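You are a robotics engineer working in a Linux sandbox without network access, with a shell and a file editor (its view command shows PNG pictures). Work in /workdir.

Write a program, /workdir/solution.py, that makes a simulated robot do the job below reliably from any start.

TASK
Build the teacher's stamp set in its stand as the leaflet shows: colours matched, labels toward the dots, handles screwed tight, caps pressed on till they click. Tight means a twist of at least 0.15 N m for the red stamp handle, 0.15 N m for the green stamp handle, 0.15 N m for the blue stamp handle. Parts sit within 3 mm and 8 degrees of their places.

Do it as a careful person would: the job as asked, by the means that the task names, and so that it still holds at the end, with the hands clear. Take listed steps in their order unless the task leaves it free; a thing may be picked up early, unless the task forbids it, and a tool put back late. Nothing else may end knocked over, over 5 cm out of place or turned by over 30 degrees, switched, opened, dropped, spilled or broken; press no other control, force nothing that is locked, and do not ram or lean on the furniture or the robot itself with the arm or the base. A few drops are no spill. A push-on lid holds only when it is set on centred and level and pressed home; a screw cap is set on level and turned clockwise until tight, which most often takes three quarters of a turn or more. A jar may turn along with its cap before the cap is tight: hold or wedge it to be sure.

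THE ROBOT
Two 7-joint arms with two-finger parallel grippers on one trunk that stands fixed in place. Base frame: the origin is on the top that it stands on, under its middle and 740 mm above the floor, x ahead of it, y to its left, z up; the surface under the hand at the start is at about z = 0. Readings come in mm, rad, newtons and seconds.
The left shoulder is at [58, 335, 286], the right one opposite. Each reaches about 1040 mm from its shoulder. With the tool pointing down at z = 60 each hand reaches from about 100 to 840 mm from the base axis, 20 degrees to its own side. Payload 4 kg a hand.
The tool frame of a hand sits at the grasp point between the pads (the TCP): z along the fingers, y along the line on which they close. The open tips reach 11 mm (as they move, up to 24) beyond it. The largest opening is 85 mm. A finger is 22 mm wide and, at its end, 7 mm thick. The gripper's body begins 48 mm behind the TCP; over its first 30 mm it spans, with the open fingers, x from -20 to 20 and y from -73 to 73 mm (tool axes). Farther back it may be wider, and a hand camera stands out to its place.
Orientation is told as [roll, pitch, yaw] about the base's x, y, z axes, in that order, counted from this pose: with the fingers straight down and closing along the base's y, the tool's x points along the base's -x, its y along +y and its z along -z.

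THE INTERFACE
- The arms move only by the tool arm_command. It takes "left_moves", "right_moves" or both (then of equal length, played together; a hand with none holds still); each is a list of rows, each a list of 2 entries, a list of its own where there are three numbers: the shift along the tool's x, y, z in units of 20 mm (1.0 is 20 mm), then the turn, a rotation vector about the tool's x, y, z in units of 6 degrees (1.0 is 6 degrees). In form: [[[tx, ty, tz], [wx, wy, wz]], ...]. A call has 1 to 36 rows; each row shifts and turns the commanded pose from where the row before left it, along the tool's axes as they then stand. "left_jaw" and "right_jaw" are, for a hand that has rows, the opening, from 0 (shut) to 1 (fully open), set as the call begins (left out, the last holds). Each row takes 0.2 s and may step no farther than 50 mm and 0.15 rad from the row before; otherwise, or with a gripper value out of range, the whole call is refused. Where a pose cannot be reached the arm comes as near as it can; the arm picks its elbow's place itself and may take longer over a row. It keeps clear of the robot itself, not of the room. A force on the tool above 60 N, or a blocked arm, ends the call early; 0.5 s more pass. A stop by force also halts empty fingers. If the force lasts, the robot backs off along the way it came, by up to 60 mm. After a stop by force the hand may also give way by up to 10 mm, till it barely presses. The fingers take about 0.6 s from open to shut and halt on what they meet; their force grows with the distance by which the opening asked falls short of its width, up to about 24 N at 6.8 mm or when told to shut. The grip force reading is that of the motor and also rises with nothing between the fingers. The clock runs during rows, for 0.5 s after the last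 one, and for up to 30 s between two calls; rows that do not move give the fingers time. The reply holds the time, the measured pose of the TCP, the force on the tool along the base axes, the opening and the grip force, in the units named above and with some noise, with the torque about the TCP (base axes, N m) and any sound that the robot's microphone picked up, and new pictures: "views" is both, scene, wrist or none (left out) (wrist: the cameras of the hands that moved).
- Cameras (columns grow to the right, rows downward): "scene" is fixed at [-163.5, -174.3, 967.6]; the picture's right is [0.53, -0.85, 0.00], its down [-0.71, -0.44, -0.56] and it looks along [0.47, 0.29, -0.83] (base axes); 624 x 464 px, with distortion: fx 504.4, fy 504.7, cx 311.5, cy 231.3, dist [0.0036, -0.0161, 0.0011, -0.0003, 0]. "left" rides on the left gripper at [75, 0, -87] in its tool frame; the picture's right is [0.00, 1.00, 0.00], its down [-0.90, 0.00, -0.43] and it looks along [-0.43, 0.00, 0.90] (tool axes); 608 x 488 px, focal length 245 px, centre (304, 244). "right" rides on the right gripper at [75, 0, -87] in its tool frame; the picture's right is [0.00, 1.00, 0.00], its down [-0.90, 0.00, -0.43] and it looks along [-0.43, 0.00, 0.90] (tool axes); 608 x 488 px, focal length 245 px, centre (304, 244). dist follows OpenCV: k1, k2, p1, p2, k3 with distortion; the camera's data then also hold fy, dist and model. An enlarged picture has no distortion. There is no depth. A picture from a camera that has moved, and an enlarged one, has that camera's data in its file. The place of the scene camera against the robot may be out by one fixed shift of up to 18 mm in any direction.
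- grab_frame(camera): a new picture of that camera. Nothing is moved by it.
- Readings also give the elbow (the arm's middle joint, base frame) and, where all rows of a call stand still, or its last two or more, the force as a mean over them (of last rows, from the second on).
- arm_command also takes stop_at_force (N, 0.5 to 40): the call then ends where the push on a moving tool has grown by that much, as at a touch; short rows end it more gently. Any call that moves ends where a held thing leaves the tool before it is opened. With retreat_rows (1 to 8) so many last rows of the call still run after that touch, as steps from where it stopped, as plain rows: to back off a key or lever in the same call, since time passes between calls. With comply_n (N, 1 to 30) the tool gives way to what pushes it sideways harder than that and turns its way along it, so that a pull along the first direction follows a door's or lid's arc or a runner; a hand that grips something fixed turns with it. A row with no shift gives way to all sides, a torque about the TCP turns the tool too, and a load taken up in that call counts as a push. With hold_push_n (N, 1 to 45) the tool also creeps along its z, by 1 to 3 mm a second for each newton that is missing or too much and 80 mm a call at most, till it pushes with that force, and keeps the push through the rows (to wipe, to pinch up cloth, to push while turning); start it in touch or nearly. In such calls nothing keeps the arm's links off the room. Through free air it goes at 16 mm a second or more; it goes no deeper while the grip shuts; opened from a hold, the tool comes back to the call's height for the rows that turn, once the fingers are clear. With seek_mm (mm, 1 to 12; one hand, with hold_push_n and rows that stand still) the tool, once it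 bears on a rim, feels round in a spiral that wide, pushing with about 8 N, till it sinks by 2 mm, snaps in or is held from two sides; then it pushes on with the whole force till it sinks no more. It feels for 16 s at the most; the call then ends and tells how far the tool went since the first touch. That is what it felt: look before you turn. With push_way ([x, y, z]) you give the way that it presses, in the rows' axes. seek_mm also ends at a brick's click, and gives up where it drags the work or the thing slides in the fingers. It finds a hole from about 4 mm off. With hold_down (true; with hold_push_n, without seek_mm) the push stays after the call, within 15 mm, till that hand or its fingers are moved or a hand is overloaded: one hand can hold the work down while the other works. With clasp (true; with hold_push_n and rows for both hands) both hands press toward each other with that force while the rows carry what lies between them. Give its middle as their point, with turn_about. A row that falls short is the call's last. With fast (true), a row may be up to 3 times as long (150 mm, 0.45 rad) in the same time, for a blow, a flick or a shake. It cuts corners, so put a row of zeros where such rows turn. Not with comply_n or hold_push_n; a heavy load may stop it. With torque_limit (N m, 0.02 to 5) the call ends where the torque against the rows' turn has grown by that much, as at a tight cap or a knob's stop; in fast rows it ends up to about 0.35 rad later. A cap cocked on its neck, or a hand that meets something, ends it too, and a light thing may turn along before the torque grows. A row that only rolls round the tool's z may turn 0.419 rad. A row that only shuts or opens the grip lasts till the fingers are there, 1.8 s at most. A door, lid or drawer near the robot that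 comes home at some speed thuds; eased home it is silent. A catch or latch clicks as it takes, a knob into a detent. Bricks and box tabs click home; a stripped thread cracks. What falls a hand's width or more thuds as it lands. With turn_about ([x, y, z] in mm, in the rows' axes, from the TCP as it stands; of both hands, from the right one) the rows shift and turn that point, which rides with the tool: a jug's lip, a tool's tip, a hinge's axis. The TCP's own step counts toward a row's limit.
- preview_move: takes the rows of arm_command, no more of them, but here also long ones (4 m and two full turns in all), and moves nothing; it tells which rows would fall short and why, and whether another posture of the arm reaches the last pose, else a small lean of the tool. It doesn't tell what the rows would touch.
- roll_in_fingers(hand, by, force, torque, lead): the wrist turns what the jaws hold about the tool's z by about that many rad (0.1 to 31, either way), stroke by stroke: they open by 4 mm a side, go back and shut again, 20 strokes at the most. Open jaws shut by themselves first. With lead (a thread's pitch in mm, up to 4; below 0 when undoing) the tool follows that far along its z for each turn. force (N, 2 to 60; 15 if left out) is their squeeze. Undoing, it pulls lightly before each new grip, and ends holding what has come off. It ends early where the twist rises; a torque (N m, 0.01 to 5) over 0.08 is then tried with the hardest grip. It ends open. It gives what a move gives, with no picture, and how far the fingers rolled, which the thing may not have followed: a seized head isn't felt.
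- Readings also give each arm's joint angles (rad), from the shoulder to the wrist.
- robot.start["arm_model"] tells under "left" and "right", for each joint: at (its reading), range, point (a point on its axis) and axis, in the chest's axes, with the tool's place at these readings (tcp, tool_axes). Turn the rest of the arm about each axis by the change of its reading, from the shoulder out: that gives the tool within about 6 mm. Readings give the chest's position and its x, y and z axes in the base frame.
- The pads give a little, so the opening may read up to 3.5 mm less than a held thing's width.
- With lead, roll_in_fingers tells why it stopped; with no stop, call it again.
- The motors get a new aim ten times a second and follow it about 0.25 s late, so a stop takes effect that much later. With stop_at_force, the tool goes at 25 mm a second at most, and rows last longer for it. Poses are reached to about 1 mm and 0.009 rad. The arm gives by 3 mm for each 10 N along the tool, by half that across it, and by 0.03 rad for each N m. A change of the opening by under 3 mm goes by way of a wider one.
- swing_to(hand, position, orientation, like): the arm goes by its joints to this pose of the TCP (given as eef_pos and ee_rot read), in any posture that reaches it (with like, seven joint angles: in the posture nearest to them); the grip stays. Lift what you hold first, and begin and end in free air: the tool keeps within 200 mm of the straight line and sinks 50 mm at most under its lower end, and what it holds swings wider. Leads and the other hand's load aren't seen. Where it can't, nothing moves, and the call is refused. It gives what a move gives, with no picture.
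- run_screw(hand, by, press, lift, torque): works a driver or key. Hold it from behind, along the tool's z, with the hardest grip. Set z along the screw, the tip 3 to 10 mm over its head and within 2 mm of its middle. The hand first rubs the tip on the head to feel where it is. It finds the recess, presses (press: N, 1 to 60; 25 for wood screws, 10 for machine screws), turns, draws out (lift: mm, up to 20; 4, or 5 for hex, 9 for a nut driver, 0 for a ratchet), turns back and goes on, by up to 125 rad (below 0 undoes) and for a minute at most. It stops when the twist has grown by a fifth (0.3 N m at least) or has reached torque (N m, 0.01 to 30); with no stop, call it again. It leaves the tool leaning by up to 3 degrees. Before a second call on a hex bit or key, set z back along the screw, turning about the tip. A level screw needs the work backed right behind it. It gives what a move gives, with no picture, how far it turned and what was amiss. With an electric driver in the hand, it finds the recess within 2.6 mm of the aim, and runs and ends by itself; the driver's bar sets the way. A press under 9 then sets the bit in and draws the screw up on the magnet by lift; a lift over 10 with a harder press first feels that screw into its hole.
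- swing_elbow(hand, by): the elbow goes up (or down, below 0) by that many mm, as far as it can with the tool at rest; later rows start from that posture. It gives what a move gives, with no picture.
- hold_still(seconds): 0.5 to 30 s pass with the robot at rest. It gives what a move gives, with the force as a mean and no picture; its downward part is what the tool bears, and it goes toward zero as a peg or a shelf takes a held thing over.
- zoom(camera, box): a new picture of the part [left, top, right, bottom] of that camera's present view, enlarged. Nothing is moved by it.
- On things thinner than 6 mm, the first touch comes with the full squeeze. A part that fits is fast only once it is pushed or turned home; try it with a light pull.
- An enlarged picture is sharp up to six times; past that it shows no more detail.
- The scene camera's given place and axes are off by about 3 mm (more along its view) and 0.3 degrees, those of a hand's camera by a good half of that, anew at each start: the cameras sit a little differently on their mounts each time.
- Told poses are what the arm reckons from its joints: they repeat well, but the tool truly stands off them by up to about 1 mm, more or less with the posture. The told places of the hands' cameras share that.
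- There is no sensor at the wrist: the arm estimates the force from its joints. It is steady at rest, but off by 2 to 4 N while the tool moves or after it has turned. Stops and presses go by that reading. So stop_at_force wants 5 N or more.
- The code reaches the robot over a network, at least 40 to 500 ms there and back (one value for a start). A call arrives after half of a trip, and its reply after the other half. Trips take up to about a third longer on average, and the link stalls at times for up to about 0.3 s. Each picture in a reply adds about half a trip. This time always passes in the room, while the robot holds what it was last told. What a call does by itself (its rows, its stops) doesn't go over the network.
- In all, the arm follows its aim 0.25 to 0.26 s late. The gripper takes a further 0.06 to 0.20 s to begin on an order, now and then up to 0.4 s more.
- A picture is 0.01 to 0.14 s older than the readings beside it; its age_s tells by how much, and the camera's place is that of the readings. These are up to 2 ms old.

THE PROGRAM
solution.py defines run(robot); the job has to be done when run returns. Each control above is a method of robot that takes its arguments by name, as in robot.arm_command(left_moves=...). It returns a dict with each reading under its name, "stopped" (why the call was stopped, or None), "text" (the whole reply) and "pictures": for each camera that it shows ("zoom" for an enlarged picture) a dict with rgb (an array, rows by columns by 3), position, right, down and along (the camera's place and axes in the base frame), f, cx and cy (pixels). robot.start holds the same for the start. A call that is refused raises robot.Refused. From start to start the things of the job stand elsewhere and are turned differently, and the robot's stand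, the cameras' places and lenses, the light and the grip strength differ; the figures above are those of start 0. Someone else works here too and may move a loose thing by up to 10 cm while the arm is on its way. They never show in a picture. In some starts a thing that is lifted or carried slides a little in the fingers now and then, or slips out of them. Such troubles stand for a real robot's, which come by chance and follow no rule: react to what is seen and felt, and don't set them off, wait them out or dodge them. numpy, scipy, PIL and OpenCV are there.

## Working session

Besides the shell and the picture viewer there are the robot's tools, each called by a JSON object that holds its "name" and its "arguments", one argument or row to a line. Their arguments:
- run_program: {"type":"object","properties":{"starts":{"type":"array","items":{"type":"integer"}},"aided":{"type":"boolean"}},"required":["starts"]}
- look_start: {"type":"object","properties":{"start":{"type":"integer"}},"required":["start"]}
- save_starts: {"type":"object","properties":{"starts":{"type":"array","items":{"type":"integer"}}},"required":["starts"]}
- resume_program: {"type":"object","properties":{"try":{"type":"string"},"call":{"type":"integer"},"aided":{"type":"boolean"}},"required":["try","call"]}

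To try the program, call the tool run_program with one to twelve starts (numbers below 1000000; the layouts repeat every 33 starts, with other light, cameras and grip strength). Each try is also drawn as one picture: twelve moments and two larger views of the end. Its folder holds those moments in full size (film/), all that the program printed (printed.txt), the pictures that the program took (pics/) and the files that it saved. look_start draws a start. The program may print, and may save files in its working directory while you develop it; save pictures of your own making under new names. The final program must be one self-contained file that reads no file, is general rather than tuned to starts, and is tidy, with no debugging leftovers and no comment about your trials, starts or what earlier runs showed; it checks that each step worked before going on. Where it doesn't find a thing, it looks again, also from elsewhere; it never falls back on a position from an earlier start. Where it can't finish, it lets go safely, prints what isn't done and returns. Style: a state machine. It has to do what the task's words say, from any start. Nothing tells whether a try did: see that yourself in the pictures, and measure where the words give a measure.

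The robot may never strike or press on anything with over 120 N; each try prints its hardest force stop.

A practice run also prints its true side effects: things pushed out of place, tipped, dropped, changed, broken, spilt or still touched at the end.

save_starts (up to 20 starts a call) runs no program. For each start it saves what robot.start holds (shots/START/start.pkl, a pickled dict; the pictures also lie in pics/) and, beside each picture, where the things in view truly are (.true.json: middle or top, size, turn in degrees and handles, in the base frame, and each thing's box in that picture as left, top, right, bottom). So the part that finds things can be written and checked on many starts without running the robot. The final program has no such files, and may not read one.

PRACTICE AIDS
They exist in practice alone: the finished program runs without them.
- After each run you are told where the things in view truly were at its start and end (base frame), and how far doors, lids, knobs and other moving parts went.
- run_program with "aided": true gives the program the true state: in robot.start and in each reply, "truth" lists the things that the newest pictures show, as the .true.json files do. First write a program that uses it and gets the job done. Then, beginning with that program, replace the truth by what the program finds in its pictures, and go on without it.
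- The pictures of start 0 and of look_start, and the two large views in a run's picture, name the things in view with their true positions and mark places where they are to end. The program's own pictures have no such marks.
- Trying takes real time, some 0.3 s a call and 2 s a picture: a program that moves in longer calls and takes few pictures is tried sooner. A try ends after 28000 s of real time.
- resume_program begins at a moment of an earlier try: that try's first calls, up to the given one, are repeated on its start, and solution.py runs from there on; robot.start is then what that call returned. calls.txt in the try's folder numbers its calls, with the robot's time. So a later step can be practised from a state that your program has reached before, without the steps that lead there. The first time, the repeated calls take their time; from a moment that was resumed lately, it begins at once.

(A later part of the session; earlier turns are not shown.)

View /tmp/drop029.png

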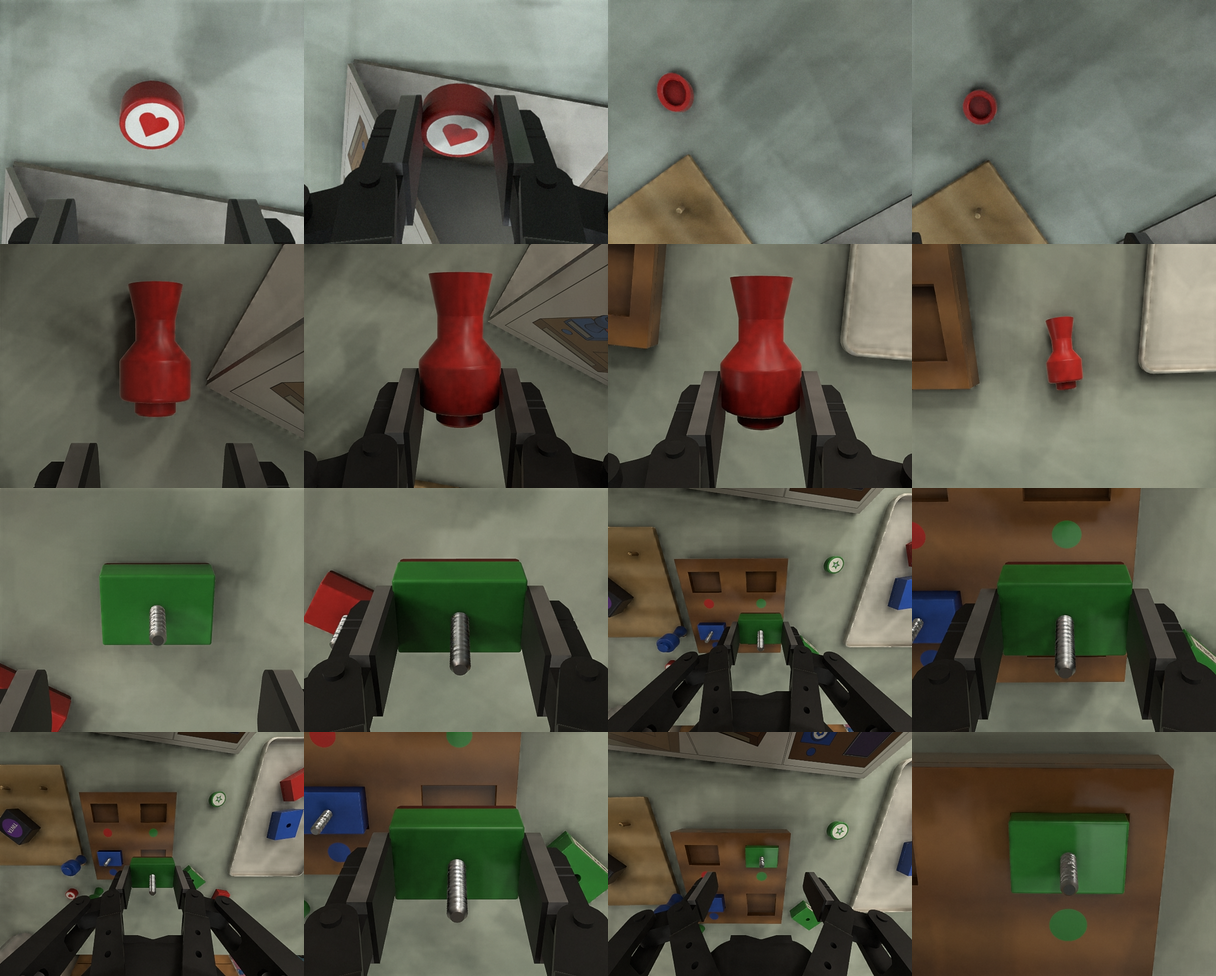

